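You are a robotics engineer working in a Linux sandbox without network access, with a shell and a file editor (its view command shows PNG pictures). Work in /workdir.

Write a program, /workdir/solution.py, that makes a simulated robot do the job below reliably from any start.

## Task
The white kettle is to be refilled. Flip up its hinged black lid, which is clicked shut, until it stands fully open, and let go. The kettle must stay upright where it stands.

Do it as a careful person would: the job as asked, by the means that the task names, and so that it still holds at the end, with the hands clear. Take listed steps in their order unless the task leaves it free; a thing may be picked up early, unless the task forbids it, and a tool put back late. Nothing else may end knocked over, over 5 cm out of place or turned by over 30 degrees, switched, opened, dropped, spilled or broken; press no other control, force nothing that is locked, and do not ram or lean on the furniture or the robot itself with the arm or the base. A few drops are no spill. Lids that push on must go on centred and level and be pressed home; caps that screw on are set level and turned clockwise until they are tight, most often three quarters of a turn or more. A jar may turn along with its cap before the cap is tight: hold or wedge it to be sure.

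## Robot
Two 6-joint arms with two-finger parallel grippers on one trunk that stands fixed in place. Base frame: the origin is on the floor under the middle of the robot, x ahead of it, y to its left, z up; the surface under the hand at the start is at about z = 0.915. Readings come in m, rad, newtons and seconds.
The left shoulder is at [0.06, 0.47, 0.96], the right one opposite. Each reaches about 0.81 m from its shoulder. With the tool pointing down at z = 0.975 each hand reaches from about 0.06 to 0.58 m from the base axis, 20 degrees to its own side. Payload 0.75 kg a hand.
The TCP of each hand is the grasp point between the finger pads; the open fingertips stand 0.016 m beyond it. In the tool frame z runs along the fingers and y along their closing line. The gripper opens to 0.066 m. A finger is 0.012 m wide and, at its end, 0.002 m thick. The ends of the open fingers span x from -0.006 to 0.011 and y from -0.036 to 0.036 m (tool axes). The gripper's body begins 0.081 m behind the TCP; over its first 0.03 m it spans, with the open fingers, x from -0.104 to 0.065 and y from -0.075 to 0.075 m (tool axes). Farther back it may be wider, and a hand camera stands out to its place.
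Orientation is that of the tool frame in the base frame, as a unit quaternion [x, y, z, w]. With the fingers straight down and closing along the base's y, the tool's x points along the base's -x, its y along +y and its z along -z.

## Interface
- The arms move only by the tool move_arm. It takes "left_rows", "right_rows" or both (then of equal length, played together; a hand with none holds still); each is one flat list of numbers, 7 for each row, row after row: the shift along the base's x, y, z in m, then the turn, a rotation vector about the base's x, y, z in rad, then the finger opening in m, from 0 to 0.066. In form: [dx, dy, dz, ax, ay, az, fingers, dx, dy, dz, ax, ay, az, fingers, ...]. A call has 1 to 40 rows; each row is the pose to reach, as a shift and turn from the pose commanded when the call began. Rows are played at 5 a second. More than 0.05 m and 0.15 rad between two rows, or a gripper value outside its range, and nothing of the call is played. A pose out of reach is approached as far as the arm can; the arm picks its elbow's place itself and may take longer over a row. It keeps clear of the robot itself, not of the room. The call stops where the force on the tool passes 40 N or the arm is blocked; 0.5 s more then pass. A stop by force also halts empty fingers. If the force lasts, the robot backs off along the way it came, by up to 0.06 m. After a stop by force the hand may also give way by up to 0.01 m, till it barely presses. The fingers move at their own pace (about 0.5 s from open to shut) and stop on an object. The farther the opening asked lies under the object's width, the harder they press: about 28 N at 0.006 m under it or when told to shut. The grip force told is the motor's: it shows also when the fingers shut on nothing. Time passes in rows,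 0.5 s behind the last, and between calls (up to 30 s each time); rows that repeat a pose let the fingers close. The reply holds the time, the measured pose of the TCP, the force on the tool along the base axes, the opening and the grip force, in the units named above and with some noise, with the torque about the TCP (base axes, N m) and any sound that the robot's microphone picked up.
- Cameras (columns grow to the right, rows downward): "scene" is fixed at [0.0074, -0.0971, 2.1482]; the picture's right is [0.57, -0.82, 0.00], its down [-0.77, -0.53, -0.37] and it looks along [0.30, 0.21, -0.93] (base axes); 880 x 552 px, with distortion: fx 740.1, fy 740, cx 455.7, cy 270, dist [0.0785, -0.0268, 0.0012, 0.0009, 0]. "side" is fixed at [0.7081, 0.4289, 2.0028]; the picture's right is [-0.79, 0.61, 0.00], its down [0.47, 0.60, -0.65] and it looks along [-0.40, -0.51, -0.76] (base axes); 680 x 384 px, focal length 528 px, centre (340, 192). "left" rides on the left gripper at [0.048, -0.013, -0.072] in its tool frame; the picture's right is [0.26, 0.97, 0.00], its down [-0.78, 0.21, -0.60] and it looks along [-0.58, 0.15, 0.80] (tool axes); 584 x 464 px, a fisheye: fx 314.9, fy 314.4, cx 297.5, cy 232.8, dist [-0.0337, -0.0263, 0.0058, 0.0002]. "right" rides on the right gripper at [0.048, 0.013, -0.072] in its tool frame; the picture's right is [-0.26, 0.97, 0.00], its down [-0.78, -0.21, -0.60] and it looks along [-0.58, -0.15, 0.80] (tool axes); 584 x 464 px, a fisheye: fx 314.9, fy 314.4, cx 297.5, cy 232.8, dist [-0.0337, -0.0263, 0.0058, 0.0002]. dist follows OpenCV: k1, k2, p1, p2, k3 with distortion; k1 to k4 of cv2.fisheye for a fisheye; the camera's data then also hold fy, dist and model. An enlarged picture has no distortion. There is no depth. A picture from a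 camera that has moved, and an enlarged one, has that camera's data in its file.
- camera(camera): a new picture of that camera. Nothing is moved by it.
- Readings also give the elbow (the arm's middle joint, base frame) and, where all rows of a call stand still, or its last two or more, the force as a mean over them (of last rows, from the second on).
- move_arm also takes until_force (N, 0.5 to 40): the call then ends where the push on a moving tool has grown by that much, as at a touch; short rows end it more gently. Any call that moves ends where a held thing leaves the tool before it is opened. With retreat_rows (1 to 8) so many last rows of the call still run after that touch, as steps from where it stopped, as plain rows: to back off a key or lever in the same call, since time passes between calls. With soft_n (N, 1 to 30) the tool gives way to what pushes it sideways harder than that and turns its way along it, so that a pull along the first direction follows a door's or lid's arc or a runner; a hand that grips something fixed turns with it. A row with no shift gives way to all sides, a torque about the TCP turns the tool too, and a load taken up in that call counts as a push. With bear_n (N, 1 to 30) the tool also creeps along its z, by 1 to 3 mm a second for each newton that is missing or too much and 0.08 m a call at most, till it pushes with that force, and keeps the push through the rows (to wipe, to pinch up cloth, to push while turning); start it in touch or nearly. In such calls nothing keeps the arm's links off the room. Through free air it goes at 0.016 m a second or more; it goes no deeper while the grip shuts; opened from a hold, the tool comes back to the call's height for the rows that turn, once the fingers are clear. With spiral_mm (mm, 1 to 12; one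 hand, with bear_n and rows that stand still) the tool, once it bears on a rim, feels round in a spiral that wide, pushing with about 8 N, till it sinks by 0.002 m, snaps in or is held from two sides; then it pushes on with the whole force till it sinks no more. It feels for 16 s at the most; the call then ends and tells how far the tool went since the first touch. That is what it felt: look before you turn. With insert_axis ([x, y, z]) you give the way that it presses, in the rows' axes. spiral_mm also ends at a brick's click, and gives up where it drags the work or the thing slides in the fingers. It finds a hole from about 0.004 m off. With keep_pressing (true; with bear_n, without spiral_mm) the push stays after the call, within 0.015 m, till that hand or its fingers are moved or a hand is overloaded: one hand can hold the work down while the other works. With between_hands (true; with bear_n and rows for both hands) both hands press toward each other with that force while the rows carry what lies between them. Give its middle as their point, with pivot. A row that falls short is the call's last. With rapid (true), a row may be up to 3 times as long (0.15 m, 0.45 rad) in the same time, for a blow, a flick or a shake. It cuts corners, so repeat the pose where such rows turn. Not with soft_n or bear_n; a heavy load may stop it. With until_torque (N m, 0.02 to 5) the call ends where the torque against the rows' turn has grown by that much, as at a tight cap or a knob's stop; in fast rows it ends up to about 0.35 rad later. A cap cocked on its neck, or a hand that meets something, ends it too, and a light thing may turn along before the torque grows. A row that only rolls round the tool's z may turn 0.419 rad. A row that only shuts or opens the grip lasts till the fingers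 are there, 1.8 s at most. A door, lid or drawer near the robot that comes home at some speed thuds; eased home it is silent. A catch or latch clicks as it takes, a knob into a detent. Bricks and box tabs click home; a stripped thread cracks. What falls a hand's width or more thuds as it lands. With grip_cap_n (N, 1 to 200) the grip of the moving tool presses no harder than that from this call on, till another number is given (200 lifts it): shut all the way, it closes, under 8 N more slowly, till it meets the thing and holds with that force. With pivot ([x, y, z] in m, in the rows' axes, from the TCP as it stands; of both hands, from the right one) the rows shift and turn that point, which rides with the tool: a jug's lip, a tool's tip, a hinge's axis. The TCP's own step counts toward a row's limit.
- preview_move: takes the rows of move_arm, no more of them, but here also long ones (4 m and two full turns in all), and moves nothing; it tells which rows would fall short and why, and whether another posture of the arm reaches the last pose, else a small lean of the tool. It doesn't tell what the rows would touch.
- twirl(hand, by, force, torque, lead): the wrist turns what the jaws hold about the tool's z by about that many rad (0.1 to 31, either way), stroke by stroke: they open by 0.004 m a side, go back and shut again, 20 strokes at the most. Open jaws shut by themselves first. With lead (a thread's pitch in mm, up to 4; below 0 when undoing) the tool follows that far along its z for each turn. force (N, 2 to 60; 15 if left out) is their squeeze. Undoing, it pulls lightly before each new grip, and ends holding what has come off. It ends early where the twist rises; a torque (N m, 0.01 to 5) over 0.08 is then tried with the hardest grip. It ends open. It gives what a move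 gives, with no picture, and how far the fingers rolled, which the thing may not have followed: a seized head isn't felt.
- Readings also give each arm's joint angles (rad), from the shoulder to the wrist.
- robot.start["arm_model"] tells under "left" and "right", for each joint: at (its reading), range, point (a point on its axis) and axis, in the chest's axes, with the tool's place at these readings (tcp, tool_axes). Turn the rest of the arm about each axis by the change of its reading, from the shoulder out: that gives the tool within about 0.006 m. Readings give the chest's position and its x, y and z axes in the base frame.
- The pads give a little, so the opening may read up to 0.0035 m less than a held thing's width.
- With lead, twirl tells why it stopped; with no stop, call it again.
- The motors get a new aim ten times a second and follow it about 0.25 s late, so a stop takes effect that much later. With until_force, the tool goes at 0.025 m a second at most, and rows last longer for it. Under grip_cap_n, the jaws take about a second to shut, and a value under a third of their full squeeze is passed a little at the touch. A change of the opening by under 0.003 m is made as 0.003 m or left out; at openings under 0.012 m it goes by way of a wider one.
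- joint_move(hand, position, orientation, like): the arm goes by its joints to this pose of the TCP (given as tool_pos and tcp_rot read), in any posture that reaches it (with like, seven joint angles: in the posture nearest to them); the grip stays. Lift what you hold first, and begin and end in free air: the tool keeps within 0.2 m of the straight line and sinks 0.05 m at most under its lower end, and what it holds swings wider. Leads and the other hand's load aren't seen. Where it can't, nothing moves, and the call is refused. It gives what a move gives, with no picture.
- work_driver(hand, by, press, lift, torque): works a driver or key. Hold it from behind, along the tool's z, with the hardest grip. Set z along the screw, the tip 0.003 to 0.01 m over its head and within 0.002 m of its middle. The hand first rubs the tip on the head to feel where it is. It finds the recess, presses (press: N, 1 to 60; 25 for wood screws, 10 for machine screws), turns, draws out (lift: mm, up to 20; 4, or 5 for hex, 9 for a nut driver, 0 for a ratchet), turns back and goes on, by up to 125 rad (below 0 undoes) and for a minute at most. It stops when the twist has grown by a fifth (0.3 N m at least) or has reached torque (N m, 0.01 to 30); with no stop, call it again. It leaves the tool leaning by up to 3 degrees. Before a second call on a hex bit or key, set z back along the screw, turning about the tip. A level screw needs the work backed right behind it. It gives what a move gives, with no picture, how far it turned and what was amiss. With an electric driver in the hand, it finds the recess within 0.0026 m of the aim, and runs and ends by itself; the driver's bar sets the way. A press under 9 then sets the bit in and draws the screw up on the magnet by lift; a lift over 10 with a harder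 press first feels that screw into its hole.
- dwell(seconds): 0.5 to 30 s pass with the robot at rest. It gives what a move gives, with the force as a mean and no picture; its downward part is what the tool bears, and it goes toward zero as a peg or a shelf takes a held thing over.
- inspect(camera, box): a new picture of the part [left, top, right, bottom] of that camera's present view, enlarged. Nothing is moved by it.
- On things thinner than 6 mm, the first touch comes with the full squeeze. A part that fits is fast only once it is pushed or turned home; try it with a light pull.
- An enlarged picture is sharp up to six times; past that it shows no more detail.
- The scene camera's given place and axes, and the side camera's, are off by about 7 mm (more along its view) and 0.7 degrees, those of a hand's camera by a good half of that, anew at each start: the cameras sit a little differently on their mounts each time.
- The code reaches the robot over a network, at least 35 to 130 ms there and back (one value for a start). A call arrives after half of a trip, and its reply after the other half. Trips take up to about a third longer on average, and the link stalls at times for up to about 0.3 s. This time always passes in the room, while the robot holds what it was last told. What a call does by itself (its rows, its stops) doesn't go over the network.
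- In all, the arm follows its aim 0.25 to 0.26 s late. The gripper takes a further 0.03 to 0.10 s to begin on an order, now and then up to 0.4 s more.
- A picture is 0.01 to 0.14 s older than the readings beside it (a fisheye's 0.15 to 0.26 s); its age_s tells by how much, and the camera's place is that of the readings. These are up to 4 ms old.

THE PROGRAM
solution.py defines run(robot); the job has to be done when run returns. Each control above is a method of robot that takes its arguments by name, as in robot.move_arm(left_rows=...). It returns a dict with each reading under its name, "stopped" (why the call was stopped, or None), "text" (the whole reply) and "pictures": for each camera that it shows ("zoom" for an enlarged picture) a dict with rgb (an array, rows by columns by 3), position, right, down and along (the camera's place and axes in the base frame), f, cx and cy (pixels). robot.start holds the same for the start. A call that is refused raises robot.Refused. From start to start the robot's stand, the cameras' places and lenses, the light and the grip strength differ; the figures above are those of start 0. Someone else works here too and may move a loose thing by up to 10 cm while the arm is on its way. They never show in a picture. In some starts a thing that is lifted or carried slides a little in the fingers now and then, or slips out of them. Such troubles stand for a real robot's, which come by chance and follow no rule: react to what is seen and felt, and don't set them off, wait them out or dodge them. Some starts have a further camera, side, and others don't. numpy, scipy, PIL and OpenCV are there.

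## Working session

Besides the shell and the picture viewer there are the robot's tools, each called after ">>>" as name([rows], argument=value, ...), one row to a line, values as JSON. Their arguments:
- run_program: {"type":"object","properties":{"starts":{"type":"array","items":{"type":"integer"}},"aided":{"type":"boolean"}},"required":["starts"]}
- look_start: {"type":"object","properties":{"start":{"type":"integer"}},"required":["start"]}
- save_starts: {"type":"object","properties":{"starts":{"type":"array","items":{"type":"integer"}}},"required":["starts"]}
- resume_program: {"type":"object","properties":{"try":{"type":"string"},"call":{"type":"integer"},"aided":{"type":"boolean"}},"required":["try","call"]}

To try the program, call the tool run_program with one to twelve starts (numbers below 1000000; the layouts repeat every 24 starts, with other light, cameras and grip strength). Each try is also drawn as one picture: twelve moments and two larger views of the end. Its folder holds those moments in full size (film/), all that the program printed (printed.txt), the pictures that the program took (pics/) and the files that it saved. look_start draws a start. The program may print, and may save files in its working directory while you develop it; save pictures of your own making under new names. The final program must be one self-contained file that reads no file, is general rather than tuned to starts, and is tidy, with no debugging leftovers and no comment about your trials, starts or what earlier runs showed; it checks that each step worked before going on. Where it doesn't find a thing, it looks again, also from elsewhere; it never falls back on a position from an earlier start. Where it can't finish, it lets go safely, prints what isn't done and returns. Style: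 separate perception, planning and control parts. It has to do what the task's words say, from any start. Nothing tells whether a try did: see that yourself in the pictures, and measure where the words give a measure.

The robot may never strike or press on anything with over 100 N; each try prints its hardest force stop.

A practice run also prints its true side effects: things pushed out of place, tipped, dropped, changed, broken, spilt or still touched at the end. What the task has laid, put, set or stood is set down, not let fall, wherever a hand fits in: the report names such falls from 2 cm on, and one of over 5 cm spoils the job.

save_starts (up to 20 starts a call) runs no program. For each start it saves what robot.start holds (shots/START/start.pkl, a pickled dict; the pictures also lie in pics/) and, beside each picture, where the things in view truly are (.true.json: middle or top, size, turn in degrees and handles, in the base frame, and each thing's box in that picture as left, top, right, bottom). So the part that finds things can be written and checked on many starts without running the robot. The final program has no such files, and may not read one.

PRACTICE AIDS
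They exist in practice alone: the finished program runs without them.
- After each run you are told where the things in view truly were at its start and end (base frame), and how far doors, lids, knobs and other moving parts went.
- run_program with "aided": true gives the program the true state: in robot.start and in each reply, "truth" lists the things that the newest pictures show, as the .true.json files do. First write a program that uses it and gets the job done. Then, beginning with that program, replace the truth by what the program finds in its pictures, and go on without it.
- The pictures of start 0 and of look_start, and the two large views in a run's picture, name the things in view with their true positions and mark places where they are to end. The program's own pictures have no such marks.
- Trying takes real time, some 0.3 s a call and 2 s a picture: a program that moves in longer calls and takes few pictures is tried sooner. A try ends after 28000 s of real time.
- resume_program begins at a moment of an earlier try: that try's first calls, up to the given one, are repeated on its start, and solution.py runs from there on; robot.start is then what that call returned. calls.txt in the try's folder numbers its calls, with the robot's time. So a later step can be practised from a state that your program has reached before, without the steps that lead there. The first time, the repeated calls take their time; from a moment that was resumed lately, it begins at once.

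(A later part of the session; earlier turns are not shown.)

>>> run_program(starts=[0,1,6,7,8,10], aided=true)

```text
start 0: the program ran to its end; ended at 129 s after 82 calls; force stops 0; side effects: none; picture: runs/019_start0/film.png
truly, at the start (base frame, m): kettle lid middle [0.439, -0.067, 1.114], turned to -0.0 degrees (shut 0.0, open 82.0); slice of bread middle [0.371, 0.45, 0.922]; cereal dispenser knob middle [0.551, -0.35, 1.067], turned to -0.0 degrees (shut 0.0, open 360.0); slice of bread middle [0.371, 0.31, 0.922]; toaster cancel button middle [0.525, 0.48, 0.953], slid to -0.0 (shut 0.0, open 0.002); toaster browning dial middle [0.521, 0.42, 0.953], turned to 100.0 degrees (shut 0.0, open 250.0); toaster lever middle [0.631, 0.45, 1.041], slid to -0.0 (shut 0.0, open 0.076); cereal dispenser middle [0.64, -0.35, 1.1], turned -90.0 degrees; toaster middle [0.662, 0.45, 1.01], turned -90.0 degrees; iced tea dispenser middle [0.658, -0.7, 1.079], turned -90.0 degrees; breakfast drawers top drawer middle [0.491, -0.451, 0.754], slid to 0.0 (shut 0.0, open 0.42)
truly, at the end (base frame, m): kettle lid middle [0.44, -0.01, 1.171], turned to 82.0 degrees (shut 0.0, open 82.0); slice of bread middle [0.371, 0.45, 0.922]; cereal dispenser knob middle [0.551, -0.35, 1.067], turned to -0.0 degrees (shut 0.0, open 360.0); slice of bread middle [0.371, 0.31, 0.922]; toaster cancel button middle [0.525, 0.48, 0.953], slid to -0.0 (shut 0.0, open 0.002); toaster browning dial middle [0.521, 0.42, 0.953], turned to 100.0 degrees (shut 0.0, open 250.0); toaster lever middle [0.631, 0.45, 1.041], slid to -0.0 (shut 0.0, open 0.076); cereal dispenser middle [0.64, -0.35, 1.1], turned -90.0 degrees; toaster middle [0.662, 0.45, 1.01],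 turned -90.0 degrees; iced tea dispenser middle [0.658, -0.7, 1.079], turned -90.0 degrees
truly, parts that move: kettle lid turns from 0 (shut) to 82 (open) degrees: -0 at the start, -0 to 82 on the way, 82 at the end; cereal dispenser knob turns from 0 (shut) to 360 (open) degrees: -0 at the start, -0 to -0 on the way, -0 at the end; toaster cancel button slides from 0 (shut) to 2 (open) mm: -0 at the start, -0 to -0 on the way, -0 at the end; toaster browning dial turns from 0 (shut) to 250 (open) degrees: 100 at the start, 100 to 100 on the way, 100 at the end; toaster lever slides from 0 (shut) to 76 (open) mm: -0 at the start, -0 to -0 on the way, -0 at the end; breakfast drawers top drawer slides from 0 (shut) to 420 (open) mm: 0 at the start, 0 to 0 on the way, 0 at the end; kettle switch turns from 0 (shut) to 14 (open) degrees: -0 at the start, -0 to -0 on the way, 0 at the end; snack cupboard drawer slides from 0 (shut) to 420 (open) mm: 0 at the start, 0 to 0 on the way, 0 at the end
82 Done: the lid stands fully open, the kettle is upright and the hands are clear.

start 1: the program ran to its end; ended at 103 s after 59 calls; force stops 0; side effects: none; picture: runs/019_start1/film.png
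truly, at the start (base frame, m): kettle lid middle [0.439, 0.033, 1.114], turned to -0.0 degrees (shut 0.0, open 82.0); slice of bread middle [0.371, 0.41, 0.922]; slice of bread middle [0.371, 0.55, 0.922]; dispenser tap middle [0.555, -0.6, 1.114], turned to 0.0 degrees (shut 0.0, open 50.0); toaster browning dial middle [0.521, 0.52, 0.953], turned to 100.0 degrees (shut 0.0, open 250.0); toaster cancel button middle [0.525, 0.58, 0.953], slid to -0.0 (shut 0.0, open 0.002); cereal dispenser knob middle [0.551, -0.25, 1.067], turned to -0.0 degrees (shut 0.0, open 360.0); toaster lever middle [0.631, 0.55, 1.041], slid to -0.0 (shut 0.0, open 0.076); toaster middle [0.662, 0.55, 1.01], turned -90.0 degrees; iced tea dispenser middle [0.658, -0.6, 1.079], turned -90.0 degrees; dispenser lid middle [0.68, -0.6, 1.258], turned 90.0 degrees; cereal dispenser middle [0.64, -0.25, 1.1], turned -90.0 degrees
truly, at the end (base frame, m): kettle lid middle [0.44, 0.082, 1.171], turned to 82.0 degrees (shut 0.0, open 82.0); slice of bread middle [0.371, 0.41, 0.922]; slice of bread middle [0.371, 0.55, 0.922]; dispenser tap middle [0.555, -0.6, 1.114], turned to 0.0 degrees (shut 0.0, open 50.0); toaster browning dial middle [0.521, 0.52, 0.953], turned to 100.0 degrees (shut 0.0, open 250.0); toaster cancel button middle [0.525, 0.58, 0.953], slid to -0.0 (shut 0.0, open 0.002); cereal dispenser knob middle [0.551, -0.25, 1.067], turned to -0.0 degrees (shut 0.0, open 360.0); toaster lever middle [0.631, 0.55, 1.041], slid to -0.0 (shut 0.0, open 0.076); toaster middle [0.662, 0.55, 1.01], turned -90.0 degrees; iced tea dispenser middle [0.658, -0.6, 1.079], turned -90.0 degrees; dispenser lid middle [0.68, -0.6, 1.258], turned 90.0 degrees; cereal dispenser middle [0.64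, -0.25, 1.1], turned -90.0 degrees
truly, parts that move: kettle lid turns from 0 (shut) to 82 (open) degrees: -0 at the start, -0 to 82 on the way, 82 at the end; dispenser tap turns from 0 (shut) to 50 (open) degrees: 0 at the start, 0 to 0 on the way, 0 at the end; toaster browning dial turns from 0 (shut) to 250 (open) degrees: 100 at the start, 100 to 100 on the way, 100 at the end; toaster cancel button slides from 0 (shut) to 2 (open) mm: -0 at the start, -0 to -0 on the way, -0 at the end; cereal dispenser knob turns from 0 (shut) to 360 (open) degrees: -0 at the start, -0 to -0 on the way, -0 at the end; toaster lever slides from 0 (shut) to 76 (open) mm: -0 at the start, -0 to -0 on the way, -0 at the end; kettle switch turns from 0 (shut) to 14 (open) degrees: -0 at the start, -0 to -0 on the way, 0 at the end
59 Done: the lid stands fully open, the kettle is upright and the hands are clear.

start 6: the program ran to its end; ended at 103 s after 62 calls; force stops 0; side effects: none; picture: runs/019_start6/film.png
truly, at the start (base frame, m): kettle lid middle [0.439, -0.067, 1.114], turned to -0.0 degrees (shut 0.0, open 82.0); slice of bread middle [0.371, 0.45, 0.922]; slice of bread middle [0.371, 0.31, 0.922]; cereal dispenser knob middle [0.551, -0.35, 1.067], turned to -0.0 degrees (shut 0.0, open 360.0); toaster cancel button middle [0.525, 0.48, 0.953], slid to -0.0 (shut 0.0, open 0.002); toaster browning dial middle [0.521, 0.42, 0.953], turned to 100.0 degrees (shut 0.0, open 250.0); dispenser tap middle [0.555, -0.7, 1.114], turned to 0.0 degrees (shut 0.0, open 50.0); toaster lever middle [0.631, 0.45, 1.041], slid to -0.0 (shut 0.0, open 0.076); cereal dispenser middle [0.64, -0.35, 1.1], turned -90.0 degrees; toaster middle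 [0.662, 0.45, 1.01], turned -90.0 degrees; iced tea dispenser middle [0.658, -0.7, 1.079], turned -90.0 degrees; breakfast drawers top drawer middle [0.491, -0.451, 0.754], slid to 0.0 (shut 0.0, open 0.42)
truly, at the end (base frame, m): kettle lid middle [0.441, -0.015, 1.171], turned to 82.0 degrees (shut 0.0, open 82.0); slice of bread middle [0.371, 0.45, 0.922]; cereal dispenser knob middle [0.551, -0.35, 1.067], turned to -0.0 degrees (shut 0.0, open 360.0); slice of bread middle [0.371, 0.31, 0.922]; toaster browning dial middle [0.521, 0.42, 0.953], turned to 100.0 degrees (shut 0.0, open 250.0); dispenser tap middle [0.555, -0.7, 1.114], turned to 0.0 degrees (shut 0.0, open 50.0); toaster lever middle [0.631, 0.45, 1.041], slid to -0.0 (shut 0.0, open 0.076); cereal dispenser middle [0.64, -0.35, 1.1], turned -90.0 degrees; toaster middle [0.662, 0.45, 1.01], turned -90.0 degrees; iced tea dispenser middle [0.658, -0.7, 1.079], turned -90.0 degrees; breakfast drawers top drawer middle [0.491, -0.451, 0.754], slid to 0.0 (shut 0.0, open 0.42); dispenser lid middle [0.68, -0.7, 1.258], turned 90.0 degrees
truly, parts that move: kettle lid turns from 0 (shut) to 82 (open) degrees: -0 at the start, -0 to 82 on the way, 82 at the end; cereal dispenser knob turns from 0 (shut) to 360 (open) degrees: -0 at the start, -0 to -0 on the way, -0 at the end; toaster cancel button slides from 0 (shut) to 2 (open) mm: -0 at the start, -0 to -0 on the way, -0 at the end; toaster browning dial turns from 0 (shut) to 250 (open) degrees: 100 at the start, 100 to 100 on the way, 100 at the end; dispenser tap turns from 0 (shut) to 50 (open) degrees: 0 at the start, 0 to 0 on the way, 0 at the end; toaster lever slides from 0 (shut) to 76 (open) mm: -0 at the start, -0 to -0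 on the way, -0 at the end; breakfast drawers top drawer slides from 0 (shut) to 420 (open) mm: 0 at the start, 0 to 0 on the way, 0 at the end; kettle switch turns from 0 (shut) to 14 (open) degrees: -0 at the start, -0 to -0 on the way, 0 at the end
62 Done: the lid stands fully open, the kettle is upright and the hands are clear.

start 7: the program ran to its end; ended at 188 s after 118 calls; force stops 0; side effects: none; picture: runs/019_start7/film.png
truly, at the start (base frame, m): kettle lid middle [0.439, 0.033, 1.114], turned to -0.0 degrees (shut 0.0, open 82.0); slice of bread middle [0.371, 0.41, 0.922]; slice of bread middle [0.371, 0.55, 0.922]; dispenser tap middle [0.555, -0.6, 1.114], turned to 0.0 degrees (shut 0.0, open 50.0); toaster browning dial middle [0.521, 0.52, 0.953], turned to 100.0 degrees (shut 0.0, open 250.0); toaster cancel button middle [0.525, 0.58, 0.953], slid to -0.0 (shut 0.0, open 0.002); cereal dispenser knob middle [0.551, -0.25, 1.067], turned to -0.0 degrees (shut 0.0, open 360.0); toaster lever middle [0.631, 0.55, 1.041], slid to -0.0 (shut 0.0, open 0.076); toaster middle [0.662, 0.55, 1.01], turned -90.0 degrees; iced tea dispenser middle [0.658, -0.6, 1.079], turned -90.0 degrees; dispenser lid middle [0.68, -0.6, 1.258], turned 90.0 degrees; cereal dispenser middle [0.64, -0.25, 1.1], turned -90.0 degrees
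truly, at the end (base frame, m): kettle lid middle [0.448, 0.088, 1.171], turned to 82.0 degrees (shut 0.0, open 82.0); slice of bread middle [0.371, 0.41, 0.922]; slice of bread middle [0.371, 0.55, 0.922]; dispenser tap middle [0.555, -0.6, 1.114], turned to 0.0 degrees (shut 0.0, open 50.0); toaster browning dial middle [0.521, 0.52, 0.953], turned to 100.0 degrees (shut 0.0, open 250.0); cereal dispenser knob middle [0.551, -0.25, 1.067], turned to -0.0 degrees (shut 0.0, open 360.0); toaster lever middle [0.631, 0.55, 1.041], slid to -0.0 (shut 0.0, open 0.076); iced tea dispenser middle [0.658, -0.6, 1.079], turned -90.0 degrees; toaster middle [0.662, 0.55, 1.01], turned -90.0 degrees; dispenser lid middle [0.68, -0.6, 1.258], turned 90.0 degrees; cereal dispenser middle [0.64, -0.25, 1.1], turned -90.0 degrees
truly, parts that move: kettle lid turns from 0 (shut) to 82 (open) degrees: -0 at the start, -0 to 82 on the way, 82 at the end; dispenser tap turns from 0 (shut) to 50 (open) degrees: 0 at the start, 0 to 0 on the way, 0 at the end; toaster browning dial turns from 0 (shut) to 250 (open) degrees: 100 at the start, 100 to 100 on the way, 100 at the end; toaster cancel button slides from 0 (shut) to 2 (open) mm: -0 at the start, -0 to -0 on the way, -0 at the end; cereal dispenser knob turns from 0 (shut) to 360 (open) degrees: -0 at the start, -0 to -0 on the way, -0 at the end; toaster lever slides from 0 (shut) to 76 (open) mm: -0 at the start, -0 to -0 on the way, -0 at the end; kettle switch turns from 0 (shut) to 14 (open) degrees: -0 at the start, -0 to -0 on the way, 0 at the end
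79 Setback: the lid did not stay fully open.
118 Done: the lid stands fully open, the kettle is upright and the hands are clear.

start 8: the program ran to its end; ended at 105 s after 59 calls; force stops 0; side effects: none; picture: runs/019_start8/film.png
truly, at the start (base frame, m): kettle lid middle [0.439, -0.017, 1.114], turned to -0.0 degrees (shut 0.0, open 82.0); slice of bread middle [0.371, 0.5, 0.922]; slice of bread middle [0.371, 0.36, 0.922]; toaster browning dial middle [0.521, 0.47, 0.953], turned to 100.0 degrees (shut 0.0, open 250.0); toaster cancel button middle [0.525, 0.53, 0.953], slid to -0.0 (shut 0.0, open 0.002); dispenser tap middle [0.555, -0.65, 1.114], turned to 0.0 degrees (shut 0.0, open 50.0); cereal dispenser knob middle [0.551, -0.3, 1.067], turned to -0.0 degrees (shut 0.0, open 360.0); toaster lever middle [0.631, 0.5, 1.041], slid to -0.0 (shut 0.0, open 0.076); toaster middle [0.662, 0.5, 1.01], turned -90.0 degrees; cereal dispenser middle [0.64, -0.3, 1.1], turned -90.0 degrees; iced tea dispenser middle [0.658, -0.65, 1.079], turned -90.0 degrees; dispenser lid middle [0.68, -0.65, 1.258], turned 90.0 degrees
truly, at the end (base frame, m): kettle lid middle [0.44, 0.034, 1.171], turned to 81.9 degrees (shut 0.0, open 82.0); slice of bread middle [0.371, 0.5, 0.922]; slice of bread middle [0.371, 0.36, 0.922]; toaster browning dial middle [0.521, 0.47, 0.953], turned to 100.0 degrees (shut 0.0, open 250.0); dispenser tap middle [0.555, -0.65, 1.114], turned to 0.0 degrees (shut 0.0, open 50.0); cereal dispenser knob middle [0.551, -0.3, 1.067], turned to -0.0 degrees (shut 0.0, open 360.0); toaster lever middle [0.631, 0.5, 1.041], slid to -0.0 (shut 0.0, open 0.076); toaster middle [0.662, 0.5, 1.01], turned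 -90.0 degrees; cereal dispenser middle [0.64, -0.3, 1.1], turned -90.0 degrees; iced tea dispenser middle [0.658, -0.65, 1.079], turned -90.0 degrees; dispenser lid middle [0.68, -0.65, 1.258], turned 90.0 degrees
truly, parts that move: kettle lid turns from 0 (shut) to 82 (open) degrees: -0 at the start, -0 to 81.9 on the way, 81.9 at the end; toaster browning dial turns from 0 (shut) to 250 (open) degrees: 100 at the start, 100 to 100 on the way, 100 at the end; toaster cancel button slides from 0 (shut) to 2 (open) mm: -0 at the start, -0 to -0 on the way, -0 at the end; dispenser tap turns from 0 (shut) to 50 (open) degrees: 0 at the start, 0 to 0 on the way, 0 at the end; cereal dispenser knob turns from 0 (shut) to 360 (open) degrees: -0 at the start, -0 to -0 on the way, -0 at the end; toaster lever slides from 0 (shut) to 76 (open) mm: -0 at the start, -0 to -0 on the way, -0 at the end; kettle switch turns from 0 (shut) to 14 (open) degrees: -0 at the start, -0 to -0 on the way, 0 at the end
59 Done: the lid stands fully open, the kettle is upright and the hands are clear.

start 10: the program ran to its end; ended at 110 s after 64 calls; force stops 0; side effects: none; picture: runs/019_start10/film.png
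truly, at the start (base frame, m): kettle lid middle [0.439, 0.033, 1.114], turned to -0.0 degrees (shut 0.0, open 82.0); slice of bread middle [0.371, 0.41, 0.922]; slice of bread middle [0.371, 0.55, 0.922]; dispenser tap middle [0.555, -0.6, 1.114], turned to 0.0 degrees (shut 0.0, open 50.0); toaster browning dial middle [0.521, 0.52, 0.953], turned to 100.0 degrees (shut 0.0, open 250.0); toaster cancel button middle [0.525, 0.58, 0.953], slid to -0.0 (shut 0.0, open 0.002); cereal dispenser knob middle [0.551, -0.25, 1.067], turned to -0.0 degrees (shut 0.0, open 360.0); toaster lever middle [0.631, 0.55, 1.041], slid to -0.0 (shut 0.0, open 0.076); iced tea dispenser middle [0.658, -0.6, 1.079], turned -90.0 degrees; toaster middle [0.662, 0.55, 1.01], turned -90.0 degrees; dispenser lid middle [0.68, -0.6, 1.258], turned 90.0 degrees; cereal dispenser middle [0.64, -0.25, 1.1], turned -90.0 degrees
truly, at the end (base frame, m): kettle lid middle [0.441, 0.087, 1.171], turned to 81.9 degrees (shut 0.0, open 82.0); slice of bread middle [0.371, 0.41, 0.922]; slice of bread middle [0.371, 0.55, 0.922]; dispenser tap middle [0.555, -0.6, 1.114], turned to 0.0 degrees (shut 0.0, open 50.0); toaster browning dial middle [0.521, 0.52, 0.953], turned to 100.0 degrees (shut 0.0, open 250.0); cereal dispenser knob middle [0.551, -0.25, 1.067], turned to -0.0 degrees (shut 0.0, open 360.0); toaster lever middle [0.631, 0.55, 1.041], slid to -0.0 (shut 0.0, open 0.076); iced tea dispenser middle [0.658, -0.6, 1.079], turned -90.0 degrees; toaster middle [0.662, 0.55, 1.01], turned -90.0 degrees; dispenser lid middle [0.68, -0.6, 1.258], turned 90.0 degrees; cereal dispenser middle [0.64, -0.25, 1.1], turned -90.0 degrees
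truly, parts that move: kettle lid turns from 0 (shut) to 82 (open) degrees: -0 at the start, -0 to 81.9 on the way, 81.9 at the end; dispenser tap turns from 0 (shut) to 50 (open) degrees: 0 at the start, 0 to 0 on the way, 0 at the end; toaster browning dial turns from 0 (shut) to 250 (open) degrees: 100 at the start, 100 to 100 on the way, 100 at the end; toaster cancel button slides from 0 (shut) to 2 (open) mm: -0 at the start, -0 to -0 on the way, -0 at the end; cereal dispenser knob turns from 0 (shut) to 360 (open) degrees: -0 at the start, -0 to -0 on the way, -0 at the end; toaster lever slides from 0 (shut) to 76 (open) mm: -0 at the start, -0 to -0 on the way, -0 at the end; kettle switch turns from 0 (shut) to 14 (open) degrees: -0 at the start, -0 to -0 on the way, 0 at the end
64 Done: the lid stands fully open, the kettle is upright and the hands are clear.
```

```bash
cd /workdir; cat > dev/lg.sh <<'E'
# lg.sh run from to : compact log
sed -E 's/TRUE lid/T/; s/ +/ /g; s/\[ /[/g; s/ \]/]/g; s/ str [0-9.]+//; s/ yaw / y/; s/ tilt / t/; s/watch sup/W/; s/, /,/g' runs/$1/log.txt | awk -v a=$2 -v b=$3 '{n=($1+0>0)?$1+0:n} n>=a && n<=b' | cut -c1-170
E
for s in 0 1 6 7 8 10; do echo == $s; grep -hE 'rel hold|find_fing' runs/019_start$s/log.txt | cut -c1-50 | tr '\n' ';'; echo; grep -c 'strain l' runs/019_start$s/log.txt; done; sh dev/lg.sh 019_start7 24 77
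```

```text
== 0
3 find_fingers sup 0.69 [-1.1 -1.8  5.9] 0.3s TRUE;7 find_fingers sup 0.66 [-1.3 -1.5  5.4] 0.3s TRUE;   rel hold [0.  1.2 4. ];
8
== 1
3 find_fingers sup 0.72 [ 4.   3.4 -0.5] 0.3s TRUE;7 find_fingers sup 0.66 [ 0.2  1.6 -1.7] 0.3s TRUE;   rel hold [1.7 1.5 4.6];
6
== 6
3 find_fingers sup 0.72 [ 5.7  1.8 -2. ] 0.3s TRUE;7 find_fingers sup 0.68 [-0.6  4.8  4.3] 0.3s TRUE;   rel hold [-1.4 -0.7  3. ];
7
== 7
3 find_fingers sup 0.70 [ 8.4 -2.9 -2.2] 0.3s TRUE;7 find_fingers sup 0.68 [ 1.1  0.7 -0.3] 0.3s TRUE;   rel hold [-1.4  2.8  3.1];
6
== 8
3 find_fingers sup 0.68 [ 1.3  6.7 -4.1] 0.3s TRUE;7 find_fingers sup 0.69 [2.8 5.2 3.2] 0.3s TRUE li;   rel hold [1.6 0.9 2.7];
6
== 10
3 find_fingers sup 0.68 [ 2.9 -1.1 -4.7] 0.3s TRUE;7 find_fingers sup 0.66 [ 5.8  2.4 -7.4] 0.3s TRUE;   rel hold [0.2 2.2 1.5];
7
24 track r sup 0.66 knob 0.00 knob [0.4461 0.0178 1.1258] rot [-4.1 0.1 2.1] lid -0.2 in tool [-18.1 30.7 38.1] T -0.0 k [0.44,0.061,1.013] y90.0 t0
25 move r err [0.6 0.3 1.6] [0.3 -0.1 -0.1] lead [-4 4 -18 -4 13 3] F 18 w 0.0 
26 track r sup 0.66 knob 0.38 knob [0.4456 0.0172 1.1257] rot [-4.4 0.2 1.8] lid -0.2 in tool [-9.9 30.7 35.3] T -0.0 k [0.44,0.061,1.013] y90.0 t0
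27 move r err [-1.7 2.8 3.2] [0.6 -0.5 0.2] lead [-4 5 -5 -1 18 0] F 10 w 0.0 
28 strain r [0.4405 -0.029 1.1148] lead [-4 15 8 0 18 4] F [4.2,5.7,16.2] w 0.0 T -0.0 k [0.44,0.061,1.013] y90.0 t0
 rel hold [-1.4 2.8 3.1]
29 move l err [0.3 -1.2 -3.9] [0. 0.2 0.1] lead [-7 -33 -17 -7 14 2] F 14 w 0.0228 
30 strain l [0.4346 0.0136 1.1385] lead [-8 -36 -20 -7 14 4] F [0.1,-4.4,-10.7] w 0.0228 T 0.1 k [0.44,0.061,1.013] y90.0 t0
31 strain l [0.4341 0.0143 1.1387] lead [-8 -37 -22 -6 12 4] F [-1.4,-2.3,-13.7] w 0.0228 T 0.1 k [0.439,0.062,1.013] y90.0 t0
32 strain l [0.4334 0.0148 1.1389] lead [-10 -39 -24 -2 8 0] F [-2.6,-1.3,-15.7] w 0.0228 T 0.1 k [0.439,0.063,1.013] y90.0 t0
33 strain l [0.4332 0.0156 1.1393] lead [-9 -42 -25 -4 3 -2] F [-0.4,-2.9,-11.7] w 0.0228 T 0.6 k [0.438,0.063,1.013] y90.0 t0
34 strain l [0.4338 0.0171 1.1453] lead [-8 -37 -25 -2 9 -6] F [-4.8,3.6,-11.4] w 0.0228 T 5.5 k [0.438,0.063,1.013] y90.0 t0
35 strain l [0.4342 0.0179 1.1471] lead [-8 -39 -25 -3 8 -6] F [-3.9,2.4,-12.6] w 0.0226 T 7.0 k [0.438,0.063,1.013] y90.0 t0
36 move r err [1.9 1.9 -4.6] [-0.2 0.1 -0.4] lead [0 -31 -5 10 17 -13] F 17 w 0.0 
38 move r err [-2.4 -0.2 0.7] [0. 0.9 1.3] lead [0 1 -18 8 13 0] F 18 w 0.0655 
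39 W 0.66 lid 0.67 LID 10.9 foot [-1.8 -0.3 -0.8] rot [-0.2 0. 0.7] T 11.1 k [0.438,0.062,1.013] y91.0 t0
40 move l err [-1.2 -0.7 5.4] [-0.1 -1.2 -0.5] lead [-10 -34 -9 4 6 2] F 13 w 0.0211 
41 W 0.63 lid 0.60 LID 24.5 foot [-2.1 -3.8 -0.6] rot [-0.2 0.1 2.8] T 24.8 k [0.437,0.058,1.013] y93.0 t0
42 move l err [-1.1 0.1 0.2] [0.2 0. -0.4] lead [-10 -34 -7 4 4 5] F 11 w 0.0209 
43 W 0.62 lid 0.67 LID 37.6 foot [-1.7 -4.2 -0.2] rot [-0.1 0.3 3.8] T 38.4 k [0.437,0.058,1.013] y94.0 t0
44 move l err [0.1 -1.5 -1.1] [0.2 -0.4 0.2] lead [-15 -34 -9 11 16 6] F 19 w 0.0209 
45 W 0.63 lid 0.69 LID 49.6 foot [-1.3 -3.1 0.7] rot [0.1 0.9 3.2] T 49.4 k [0.439,0.059,1.014] y93.0 t1
46 move l err [1.7 2.9 -0.6] [0.2 0.1 0.1] lead [-8 -24 -10 14 9 4] F 10 w 0.0206 
47 W 0.63 lid 0.68 LID 61.8 foot [1.4 2.4 -0.1] rot [0.3 0.2 -0.2] T 61.4 k [0.442,0.064,1.013] y89.0 t0
48 move l err [3.4 0.7 -0.8] [0.4 -0.1 0.6] lead [-5 -14 -3 24 16 -2] F 3 w 0.0206 
49 W 0.63 lid 0.66 LID 70.9 foot [2.9 3.8 -0.4] rot [0. 0. -2.3] T 70.2 k [0.444,0.065,1.013] y87.0 t0
50 move l err [2.1 1.7 0.5] [-0.4 -0.1 0.3] lead [0 -15 -4 14 15 6] F 4 w 0.0209 
51 W 0.64 lid 0.67 LID 78.9 foot [2.4 4.3 0.3] rot [0.1 -0.4 -2.6] T 78.1 k [0.443,0.065,1.014] y87.0 t1
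52 move l err [1.3 0.8 1.7] [-0.3 -0.2 0.4] lead [1 -13 -5 8 21 9] F 7 w 0.0209 
53 W 0.64 lid 0.67 LID 80.3 foot [2.4 4.2 0.9] rot [0.1 -0.8 -2.8] T 79.4 k [0.443,0.065,1.014] y87.0 t1
54 move l err [1.6 1.4 1.6] [-0.6 0.1 0.4] lead [11 -12 -8 -13 22 22] F 16 w 0.0209 
55 W 0.64 lid 0.68 LID 80.4 foot [2.4 4.3 1.] rot [0.2 -0.9 -2.7] T 79.6 k [0.442,0.065,1.014] y87.0 t1
56 move l err [0.2 1.1 1.8] [-0.1 -0.1 -0.] lead [13 -10 -17 -13 19 20] F 6 w 0.0209 
57 W 0.64 lid 0.68 LID 79.8 foot [2.3 3.8 1.3] rot [-0.1 -1.2 -3.] T 78.7 k [0.442,0.065,1.014] y87.0 t1
58 move l err [0.9 1.2 1.6] [-0.3 0.3 0.3] lead [16 -8 -6 -14 14 8] F 15 w 0.0209 
59 W 0.64 lid 0.67 LID 78.9 foot [2.1 3.6 1.2] rot [-0.2 -1.2 -2.8] T 79.2 k [0.442,0.065,1.014] y87.0 t1
60 move l err [-0.4 0.3 1.5] [-0.2 0. 0.1] lead [10 -5 -20 -21 21 8] F 5 w 0.0209 
61 W 0.64 lid 0.67 LID 79.8 foot [2.1 3.8 1.2] rot [-0.1 -1.1 -2.9] T 79.0 k [0.442,0.065,1.014] y87.0 t1
62 move l err [0.1 0.8 1.7] [-0.2 -0. 0.1] lead [18 -3 -18 -22 14 6] F 6 w 0.0209 
63 W 0.64 lid 0.67 LID 79.5 foot [2.2 3.7 1.4] rot [-0.1 -1.2 -3.] T 78.9 k [0.442,0.065,1.015] y87.0 t1
64 move l err [-0.5 0.5 1.9] [-0. -0.1 0.] lead [18 1 -12 -20 14 4] F 7 w 0.0209 
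65 W 0.64 lid 0.68 LID 78.6 foot [2.4 3.5 1.6] rot [-0.1 -1.4 -3.] T 78.8 k [0.442,0.065,1.015] y87.0 t1
66 move l err [-1.2 -0.5 1.9] [-0.1 -0.2 -0.1] lead [10 3 -5 -14 20 2] F 12 w 0.0209 
67 W 0.64 lid 0.68 LID 78.8 foot [2.2 3.4 1.6] rot [-0.2 -1.4 -3.2] T 78.8 k [0.442,0.065,1.015] y87.0 t1
68 move l err [-1. -0.1 1.7] [-0.3 -0.1 -0.1] lead [10 6 -4 -16 14 4] F 12 w 0.0209 
69 W 0.63 lid 0.68 LID 78.6 foot [2.2 3.4 1.6] rot [-0.1 -1.4 -3.1] T 78.9 k [0.442,0.065,1.015] y87.0 t1
70 move l err [-0.1 0.2 1.4] [-0.2 0. 0.1] lead [10 8 -5 -27 14 11] F 11 w 0.0209 
71 W 0.63 lid 0.67 LID 79.5 foot [2.1 3.8 1.4] rot [-0.2 -1.1 -3.1] T 78.6 k [0.442,0.065,1.014] y87.0 t1
74 move l err [-0.9 -1.8 -1.2] [-0.2 0.1 -0.4] lead [-5 -25 -6 -7 15 -5] F 17 w 0.0449 
76 W 0.68 lid 0.63 LID 2.2 foot [2.1 3.8 0.1] rot [-0.1 -0.5 -2.8] T 2.9 k [0.443,0.065,1.013] y87.0 t0
77 move l err [2. 1. 5.7] [-0.4 -0.3 0.6] lead [6 2 -9 -4 7 1] F 15 w 0.0658 
```

```bash
cd /workdir; sh dev/lg.sh 019_start0 26 80 | grep -v 'move r'
```

```text
26 track r sup 0.58 knob 0.33 knob [0.4394 -0.0778 1.1299] rot [1.6 2. 3.5] lid -3.0 in tool [-10.3 22. 43.1] T -0.0 k [0.44,-0.039,1.013] y90.0 t0
28 strain r [0.4393 -0.1251 1.1189] lead [-3 15 16 -28 -3 11] F [9.9,6.9,18.5] w 0.0 T -0.0 k [0.44,-0.039,1.013] y90.0 t0
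 rel hold [0. 1.2 4.]
29 move l err [0.2 -1.5 -3.6] [0.1 0.1 0.] lead [-4 -33 -19 -2 19 -7] F 8 w 0.0222 
30 strain l [0.445 -0.0746 1.145] lead [-6 -36 -18 1 13 -10] F [-2.7,0.8,-10.5] w 0.0222 T 0.1 k [0.44,-0.038,1.013] y90.0 t0
31 strain l [0.4447 -0.0743 1.1452] lead [-7 -38 -22 3 16 -10] F [-3.0,2.0,-12.6] w 0.0222 T 0.1 k [0.44,-0.038,1.013] y90.0 t0
32 strain l [0.4445 -0.0742 1.1452] lead [-8 -40 -25 2 19 -9] F [-0.8,-3.6,-11.1] w 0.0222 T 0.1 k [0.439,-0.038,1.013] y90.0 t0
33 strain l [0.4438 -0.0738 1.1453] lead [-10 -42 -28 2 18 -7] F [-5.7,2.1,-15.5] w 0.0222 T 0.2 k [0.439,-0.038,1.013] y90.0 t0
34 strain l [0.4436 -0.0737 1.1454] lead [-12 -45 -29 7 18 -13] F [1.2,-4.5,-12.0] w 0.0222 T 0.2 k [0.439,-0.037,1.013] y90.0 t0
35 strain l [0.4439 -0.0724 1.15] lead [-10 -45 -24 2 12 -12] F [-2.3,-1.2,-10.2] w 0.0222 T 3.8 k [0.439,-0.037,1.013] y90.0 t0
36 strain l [0.4439 -0.0719 1.1515] lead [-10 -46 -24 -1 12 -11] F [-3.8,1.0,-11.7] w 0.0222 T 5.0 k [0.439,-0.037,1.013] y90.0 t0
37 strain l [0.4438 -0.0712 1.154] lead [-11 -47 -25 0 13 -12] F [-5.5,2.6,-11.7] w 0.022 T 6.9 k [0.439,-0.037,1.013] y90.0 t0
41 W 0.65 lid 0.65 LID 10.8 foot [-0.5 -0.9 0.9] rot [-0. -0.2 0.3] T 10.8 k [0.439,-0.038,1.013] y90.0 t0
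42 move l err [0.2 2.4 9.6] [-0.5 -1.4 0.3] lead [-11 -35 -12 12 16 -11] F 8 w 0.0213 
43 W 0.64 lid 0.61 LID 22.9 foot [-1.3 0.5 1.] rot [0.3 -0.2 0.3] T 23.1 k [0.439,-0.038,1.013] y90.0 t0
44 move l err [-2.2 -1.3 2.5] [-0.1 -0.5 -0.6] lead [-13 -35 -7 -1 17 8] F 20 w 0.0209 
45 W 0.63 lid 0.66 LID 33.0 foot [-1.1 0.3 0.9] rot [0.3 -0.2 0.5] T 33.4 k [0.439,-0.038,1.013] y90.0 t0
46 move l err [-2.2 -1. 2.4] [-0.1 0.1 -0.5] lead [-14 -34 0 0 8 3] F 20 w 0.0209 
47 W 0.62 lid 0.66 LID 43.5 foot [-1.1 0.4 1.] rot [0.3 -0.2 0.4] T 43.4 k [0.439,-0.038,1.013] y90.0 t0
48 move l err [-2.1 -0.8 2.5] [-0.4 0.1 0.] lead [-18 -30 -2 -6 12 3] F 21 w 0.0207 
49 W 0.63 lid 0.68 LID 54.0 foot [-1.5 0.8 1.] rot [0.4 -0.1 0.4] T 53.4 k [0.439,-0.038,1.013] y90.0 t0
50 move l err [-0.8 0.6 2.7] [-0.1 -0.6 -0.] lead [-18 -13 -3 -8 12 13] F 13 w 0.0207 
51 W 0.64 lid 0.69 LID 61.6 foot [-3. 3.3 1.7] rot [0. 0.2 -1.5] T 61.2 k [0.439,-0.035,1.013] y88.0 t1
52 move l err [-1.4 0.8 2.7] [0. -0. -0.3] lead [-17 2 1 -1 6 4] F 9 w 0.0207 
53 W 0.65 lid 0.68 LID 70.8 foot [-4.8 6. 0.7] rot [0.5 0. -3.8] T 69.4 k [0.438,-0.033,1.013] y86.0 t0
54 move l err [1. 2. 3.] [-0.6 0. 0.5] lead [-15 8 -5 -14 11 10] F 8 w 0.0207 
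55 W 0.65 lid 0.68 LID 76.7 foot [-5.4 7.7 1.] rot [0.5 -0.1 -5.4] T 75.6 k [0.438,-0.032,1.013] y84.0 t0
56 move l err [0.6 1.8 2.1] [-0.2 0.1 0.3] lead [-12 13 -20 -18 14 9] F 18 w 0.0209 
57 W 0.65 lid 0.68 LID 79.1 foot [-5.4 7.6 1.1] rot [0.4 -0.1 -5.9] T 78.0 k [0.438,-0.032,1.013] y84.0 t0
58 move l err [1.3 1.5 2.1] [-0.1 -0. 0.2] lead [-3 15 -17 -16 14 4] F 14 w 0.0209 
59 W 0.65 lid 0.67 LID 79.4 foot [-5.4 7.6 1.] rot [0.4 -0.1 -6.1] T 78.2 k [0.438,-0.032,1.013] y84.0 t0
60 move l err [1.6 1.8 2.] [-0.5 -0.1 -0.] lead [2 14 -2 -26 8 9] F 12 w 0.0209 
61 W 0.66 lid 0.69 LID 79.5 foot [-5.4 7.5 1.1] rot [0.4 -0.1 -6.2] T 78.3 k [0.438,-0.032,1.013] y84.0 t0
62 move l err [1.3 1.1 2.] [-0.3 0.2 0.3] lead [5 7 -1 -39 4 15] F 14 w 0.0209 
63 W 0.65 lid 0.68 LID 78.9 foot [-5.3 7.6 1.] rot [0.4 -0.1 -6.] T 77.8 k [0.438,-0.032,1.013] y84.0 t0
64 move l err [1. 1. 2.] [-0.3 0.2 0.4] lead [6 18 -2 -44 15 5] F 10 w 0.0209 
65 W 0.65 lid 0.67 LID 78.1 foot [-5.3 7.4 1.2] rot [0.3 -0.3 -6.] T 77.8 k [0.438,-0.032,1.013] y84.0 t0
66 move l err [0.3 0.5 2.2] [-0.1 -0.1 0.3] lead [4 21 -11 -43 21 2] F 10 w 0.0207 
67 W 0.65 lid 0.67 LID 79.0 foot [-5.4 7.7 1.] rot [0.4 -0.1 -6.] T 77.8 k [0.438,-0.032,1.013] y84.0 t0
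68 move l err [1.1 1.4 2.] [0. -0.1 0.4] lead [8 25 1 -31 25 -2] F 19 w 0.0207 
69 W 0.65 lid 0.67 LID 78.3 foot [-5.3 7.6 1.2] rot [0.3 -0.3 -6.] T 78.0 k [0.438,-0.032,1.013] y84.0 t0
70 move l err [0.7 1.8 2.3] [-0.3 -0.2 -0.1] lead [12 26 4 -33 19 -1] F 16 w 0.0209 
71 W 0.65 lid 0.67 LID 77.4 foot [-5.1 7.5 1.] rot [0.3 -0.3 -5.3] T 78.5 k [0.438,-0.032,1.013] y84.0 t0
72 move l err [0.1 0.3 2.] [-0.4 -0.1 -0.1] lead [14 15 7 -47 9 10] F 27 w 0.0207 
73 W 0.65 lid 0.68 LID 79.6 foot [-5.2 7.7 1.] rot [0.4 -0.2 -5.8] T 78.6 k [0.438,-0.031,1.013] y84.0 t0
76 move l err [-0.1 -7. -27.7] [-0.4 0.6 0.2] lead [-9 -24 -56 -105 23 99] F 18 w 0.0449 
78 W 0.65 lid 0.70 LID 81.7 foot [-5.3 7.7 1.1] rot [0.4 -0.2 -5.4] T 82.0 k [0.438,-0.031,1.013] y84.0 t0
79 move l err [17.4 9.7 21.9] [-4.4 -5.5 5.3] lead [6 53 -102 -15 112 25] F 20 w 0.0658 
80 move l err [-1.2 -0.6 0.1] [0.2 0.2 -0.4] lead [6 50 -97 -12 105 22] F 20 w 0.0658 
```

```bash
cd /workdir && cat dev/mk.sh && wc -l dev/src/*.py && cat dev/src/a_head.py dev/src/b_models.py
```

```text
#!/bin/sh
# mk.sh [d|f]: builds dev/sol.py; d also writes a debug solution.py, f the final one
cd /workdir && cat dev/src/[a-y]_*.py > dev/sol.py
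[ "$1" = d ] && cat dev/sol.py dev/src/z_debug.py > solution.py
[ "$1" = f ] && cp dev/sol.py solution.py
exit 0
   84 dev/src/a_head.py
  160 dev/src/b_models.py
  262 dev/src/c_vision.py
  187 dev/src/d_plan.py
   97 dev/src/e_control.py
  242 dev/src/f_job.py
   95 dev/src/z_debug.py
 1127 total
"""Flips up the hinged lid of the white kettle and leaves it standing fully open.

The kettle is found by fitting a model of its shape to the cameras' pictures. One hand, the
worker, pinches the lid's knob, pulls the catch open and swings the lid to its stop. The camera of
the other hand, the watcher, measures the lid's angle and the kettle's stance after every step.

Lengths are in metres and angles in radians unless a name or comment says otherwise.
"""
from dataclasses import dataclass, replace
from functools import cached_property
from itertools import product

import cv2
import numpy as np
from scipy.spatial.transform import Rotation

DEG = np.pi / 180
MM = 1e-3
X, Y, Z = np.eye(3)
COUNTER_Z = 0.915


class Setback(Exception):
    """A step did not work."""


# ================================================================================================
# Geometry
# ================================================================================================

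def unit(vector):
    return vector / np.linalg.norm(vector, axis=-1, keepdims=True)


def rotation(vector):
    return Rotation.from_rotvec(vector).as_matrix()


def turn_between(start, end):
    """The rotation vector that takes one orientation to another."""
    return Rotation.from_matrix(end @ start.T).as_rotvec()


def pointing(azimuth, pitch):
    """The tool orientation with that heading and downward pitch: jaws level, camera below."""
    return rotation(azimuth * Z) @ rotation((np.pi / 2 + pitch) * Y)


@dataclass(frozen=True)
class Pose:
    p: np.ndarray
    R: np.ndarray

    def to_world(self, points):
        return points @ self.R.T + self.p

    def to_local(self, points):
        return (points - self.p) @ self.R

    def __matmul__(self, local):
        return Pose(self.to_world(local.p), self.R @ local.R)

    def inverse(self):
        return Pose(-self.p @ self.R, self.R.T)

    def shifted(self, shift):
        return Pose(self.p + shift, self.R)

    def backed(self, distance):
        """Drawn back along its own z."""
        return self.shifted(-distance * self.R[:, 2])

    def turned(self, vector, about):
        turn = rotation(vector)
        return Pose(about + turn @ (self.p - about), turn @ self.R)

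    def path_to(self, goal, step, turn_step):
        """Evenly spaced poses up to the goal, at most step and turn_step apart."""
        shift, turn = goal.p - self.p, turn_between(self.R, goal.R)
        count = int(max(np.linalg.norm(shift) / step, np.linalg.norm(turn) / turn_step)) + 1
        return [Pose(self.p + part * shift, rotation(part * turn) @ self.R)
                for part in np.arange(1, count + 1) / count]


# ================================================================================================
# Perception: shape models
# ================================================================================================
# The kettle's frame lies in the middle of its foot: x along the hinge, y toward the handle, z up.

HINGE = np.array([0.0, 0.062, 0.199])
KNOB = np.array([0.0, -0.013, 0.222])
KNOB_WIDTH = 0.023
RIM_CENTRE = np.array([0.0, 0.0, 0.196])
LID_OPEN = 82 * DEG

BACKGROUND, FOOT, BODY, RIM, MOUTH, HANDLE, BARREL, LID, LID_KNOB, FINGER, PALM = range(11)
BRIGHTNESS_RANK = np.array([0, 0, 2, 1, 0, 0, 0, 0, 0, -1, -1])


def revolve(profile, sectors):
    """A grid of surface points from (radius, height) pairs; the first sector points along -y."""
    radius, height = np.transpose(profile)
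    angle = np.linspace(0, 2 * np.pi, sectors + 1)
    return np.stack([np.outer(radius, np.sin(angle)), np.outer(radius, -np.cos(angle)),
                     np.outer(height, np.ones_like(angle))], axis=-1)


def tube(path, radius):
    """A grid of surface points round a path in the y-z plane."""
    centres = np.insert(path, 0, 0, axis=1)[:, None]
    across = np.cross(X, unit(np.gradient(centres, axis=0)))
    angle = np.linspace(0, 2 * np.pi, 15)[:, None]
    return centres + radius * (np.sin(angle) * across - np.cos(angle) * X)


def rounded(corners, setback):
    """Points along a line through the corners, with its inner corners rounded off."""
    corners, t = np.array(corners, float), np.linspace(0, 1, 8)[:, None]
    points = [corners[0]]
    for before, corner, after in zip(corners, corners[1:], corners[2:]):
        enter, leave = (corner + setback * unit(end - corner) for end in (before, after))
        points += list(np.linspace(points[-1], enter, 7)[1:-1])
        points += list((1 - t) ** 2 * enter + 2 * t * (1 - t) * corner + t ** 2 * leave)
    return np.vstack([points, np.linspace(points[-1], corners[-1], 5)[1:]])


def mesh(parts):
    """Four-cornered faces in metres, and their labels, from (label, grid in mm) pairs."""
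    faces = [np.stack([g[:-1, :-1], g[:-1, 1:], g[1:, 1:], g[1:, :-1]], axis=2).reshape(-1, 4, 3)
             for _, g in parts]
    return np.vstack(faces) * MM, np.repeat([label for label, _ in parts], [len(f) for f in faces])


def kettle_mesh():
    """The kettle with its lid shut, drawn in millimetres."""
    def with_spout(profile):
        grid = revolve(profile, 60)
        off_spout = np.arctan2(grid[..., 0], -grid[..., 1]) / (15.5 * DEG)
        near_top = np.clip((grid[..., 2] - 153) / 43, 0, 1)
        grid[..., :2] *= 1 + 0.355 * (np.exp(-off_spout ** 2) * near_top ** 1.6)[..., None]
        return grid

    heights = np.r_[np.linspace(16, 170, 17), 176, 182, 186, 192.1]
    radii = np.interp(heights, [16, 28, 50, 110, 170, 192.1], [78.6, 78.6, 76.5, 70.7, 63.6, 59.7])
    lid = revolve([(0, 192.4), (20, 192.4), (40, 192.4), (53.5, 192.4), (54.7, 196.4),
                   (59.3, 196.4), (60, 199.1), (56.8, 202.4), (52, 203.8), (46, 205), (38.6, 206),
                   (30, 206.9), (20.5, 207.5), (10.4, 207.9), (0, 208)], 60)
    lid[..., :2] /= np.maximum(lid[5, :, 1] / -41, 1)[:, None]  # cut straight across at the spout
    knob = revolve([(5.6, 207.2), (5.1, 211), (5.4, 215.7), (8.9, 217.1), (10.8, 218.2),
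                    (11.8, 220), (11.9, 222), (11.4, 224.4), (10, 225.7), (7.3, 226.3),
                    (0, 226.5)], 24)
    barrel = revolve([(0, -14.5), *((3.6, x) for x in np.linspace(-14.5, 14.5, 7)), (0, 14.5)], 12)
    return mesh([
        (FOOT, revolve([(77.5, 0), (77.5, 8), (77.5, 16)], 48)),
        (BODY, with_spout(np.c_[radii, heights])),
        (RIM, with_spout([(59.7, 192.1), (60.2, 192.8), (60.3, 195.5), (59, 196.6), (56, 195.5)])),
        (MOUTH, with_spout([(56, 195.5), (48, 191), (36, 187), (20, 185), (0, 185)])),
        (HANDLE, tube(rounded([(60, 176.6), (122, 183.2), (127.2, 51), (73, 37)], 34), 11.8)),
        (BARREL, barrel[..., [2, 0, 1]] + HINGE / MM),
        (LID, lid),
        (LID_KNOB, knob + KNOB * Y / MM)])


def finger_mesh(opening):
    """Both fingers in the tool frame, drawn in millimetres."""
    def loft(front, back, sections):
        grid = np.linspace(front + front[:1], back + back[:1], sections)
        return grid[:, ::-1] + opening / MM / 2 * Y

    blade = loft([(-2, -0.3, 15.3), (6.6, 0, 16.5), (6.8, 1, 16.5), (-2, 1, 15.3)],
                 [(-21.7, 5.1, -37), (16.6, 6.3, -37), (17.9, 23.4, -37), (-21.7, 23, -37)], 9)
    root = loft([(-22, 5, -38), (27, 7, -38), (27, 30, -38), (-22, 30, -38)],
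                [(-31, 7, -60), (28, 8, -60), (28, 32, -60), (-31, 32, -60)], 4)
    return mesh([(label, grid) for label, side in ((FINGER, blade), (PALM, root))
                 for grid in (side, side[:, ::-1] * [1, -1, 1])])


KETTLE_FACES, KETTLE_LABELS = kettle_mesh()


@dataclass(frozen=True)
class Kettle:
    """The kettle's state. A step is a shift of its top, a turn about it and a swing of the lid."""
    body: Pose
    lid_angle: float = 0.0

    @property
    def lid(self):
        """The frame that carries the points of the shut lid to where they are now."""
        return self.body.turned(-self.lid_angle * self.body.R[:, 0], self.body.to_world(HINGE))

    @property
    def knob(self):
        return self.lid.to_world(KNOB)

    @property
    def top(self):
        return self.body.to_world(RIM_CENTRE)

    @property
    def yaw(self):
        return np.arctan2(self.body.R[1, 0], self.body.R[0, 0])

    @property
    def tilt(self):
        return np.arccos(min(self.body.R[2, 2], 1))

    def faces(self):
        on_lid = (KETTLE_LABELS >= LID)[:, None, None]
        return (np.where(on_lid, self.lid.to_world(KETTLE_FACES), self.body.to_world(KETTLE_FACES)),
                KETTLE_LABELS)

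    def stepped(self, step):
        return Kettle(self.body.turned(step[3:6], self.top).shifted(step[:3]),
                      self.lid_angle + step[6])

    def sensitivity(self, points, labels, directions):
        """How far each point goes along its direction for a unit of each part of a step."""
        swing = np.cross(points - self.body.to_world(HINGE), self.body.R[:, 0])
        return np.c_[directions, np.cross(points - self.top, directions),
                     np.sum(swing * directions, axis=1) * (labels >= LID)]

    @staticmethod
    def standing(x, y, yaw, lid_angle=0.0):
        return Kettle(Pose(np.array([x, y, COUNTER_Z]), rotation(yaw * Z)), lid_angle)


@dataclass(frozen=True)
class Fingers:
    """A hand's fingers as its own camera sees them. A step is a shift."""
    tool: Pose
    opening: float

    def faces(self):
        faces, labels = finger_mesh(self.opening)
        return self.tool.to_world(faces), labels

    def stepped(self, step):
        return replace(self, tool=self.tool.shifted(step))

    def sensitivity(self, points, labels, directions):
        return directions
```

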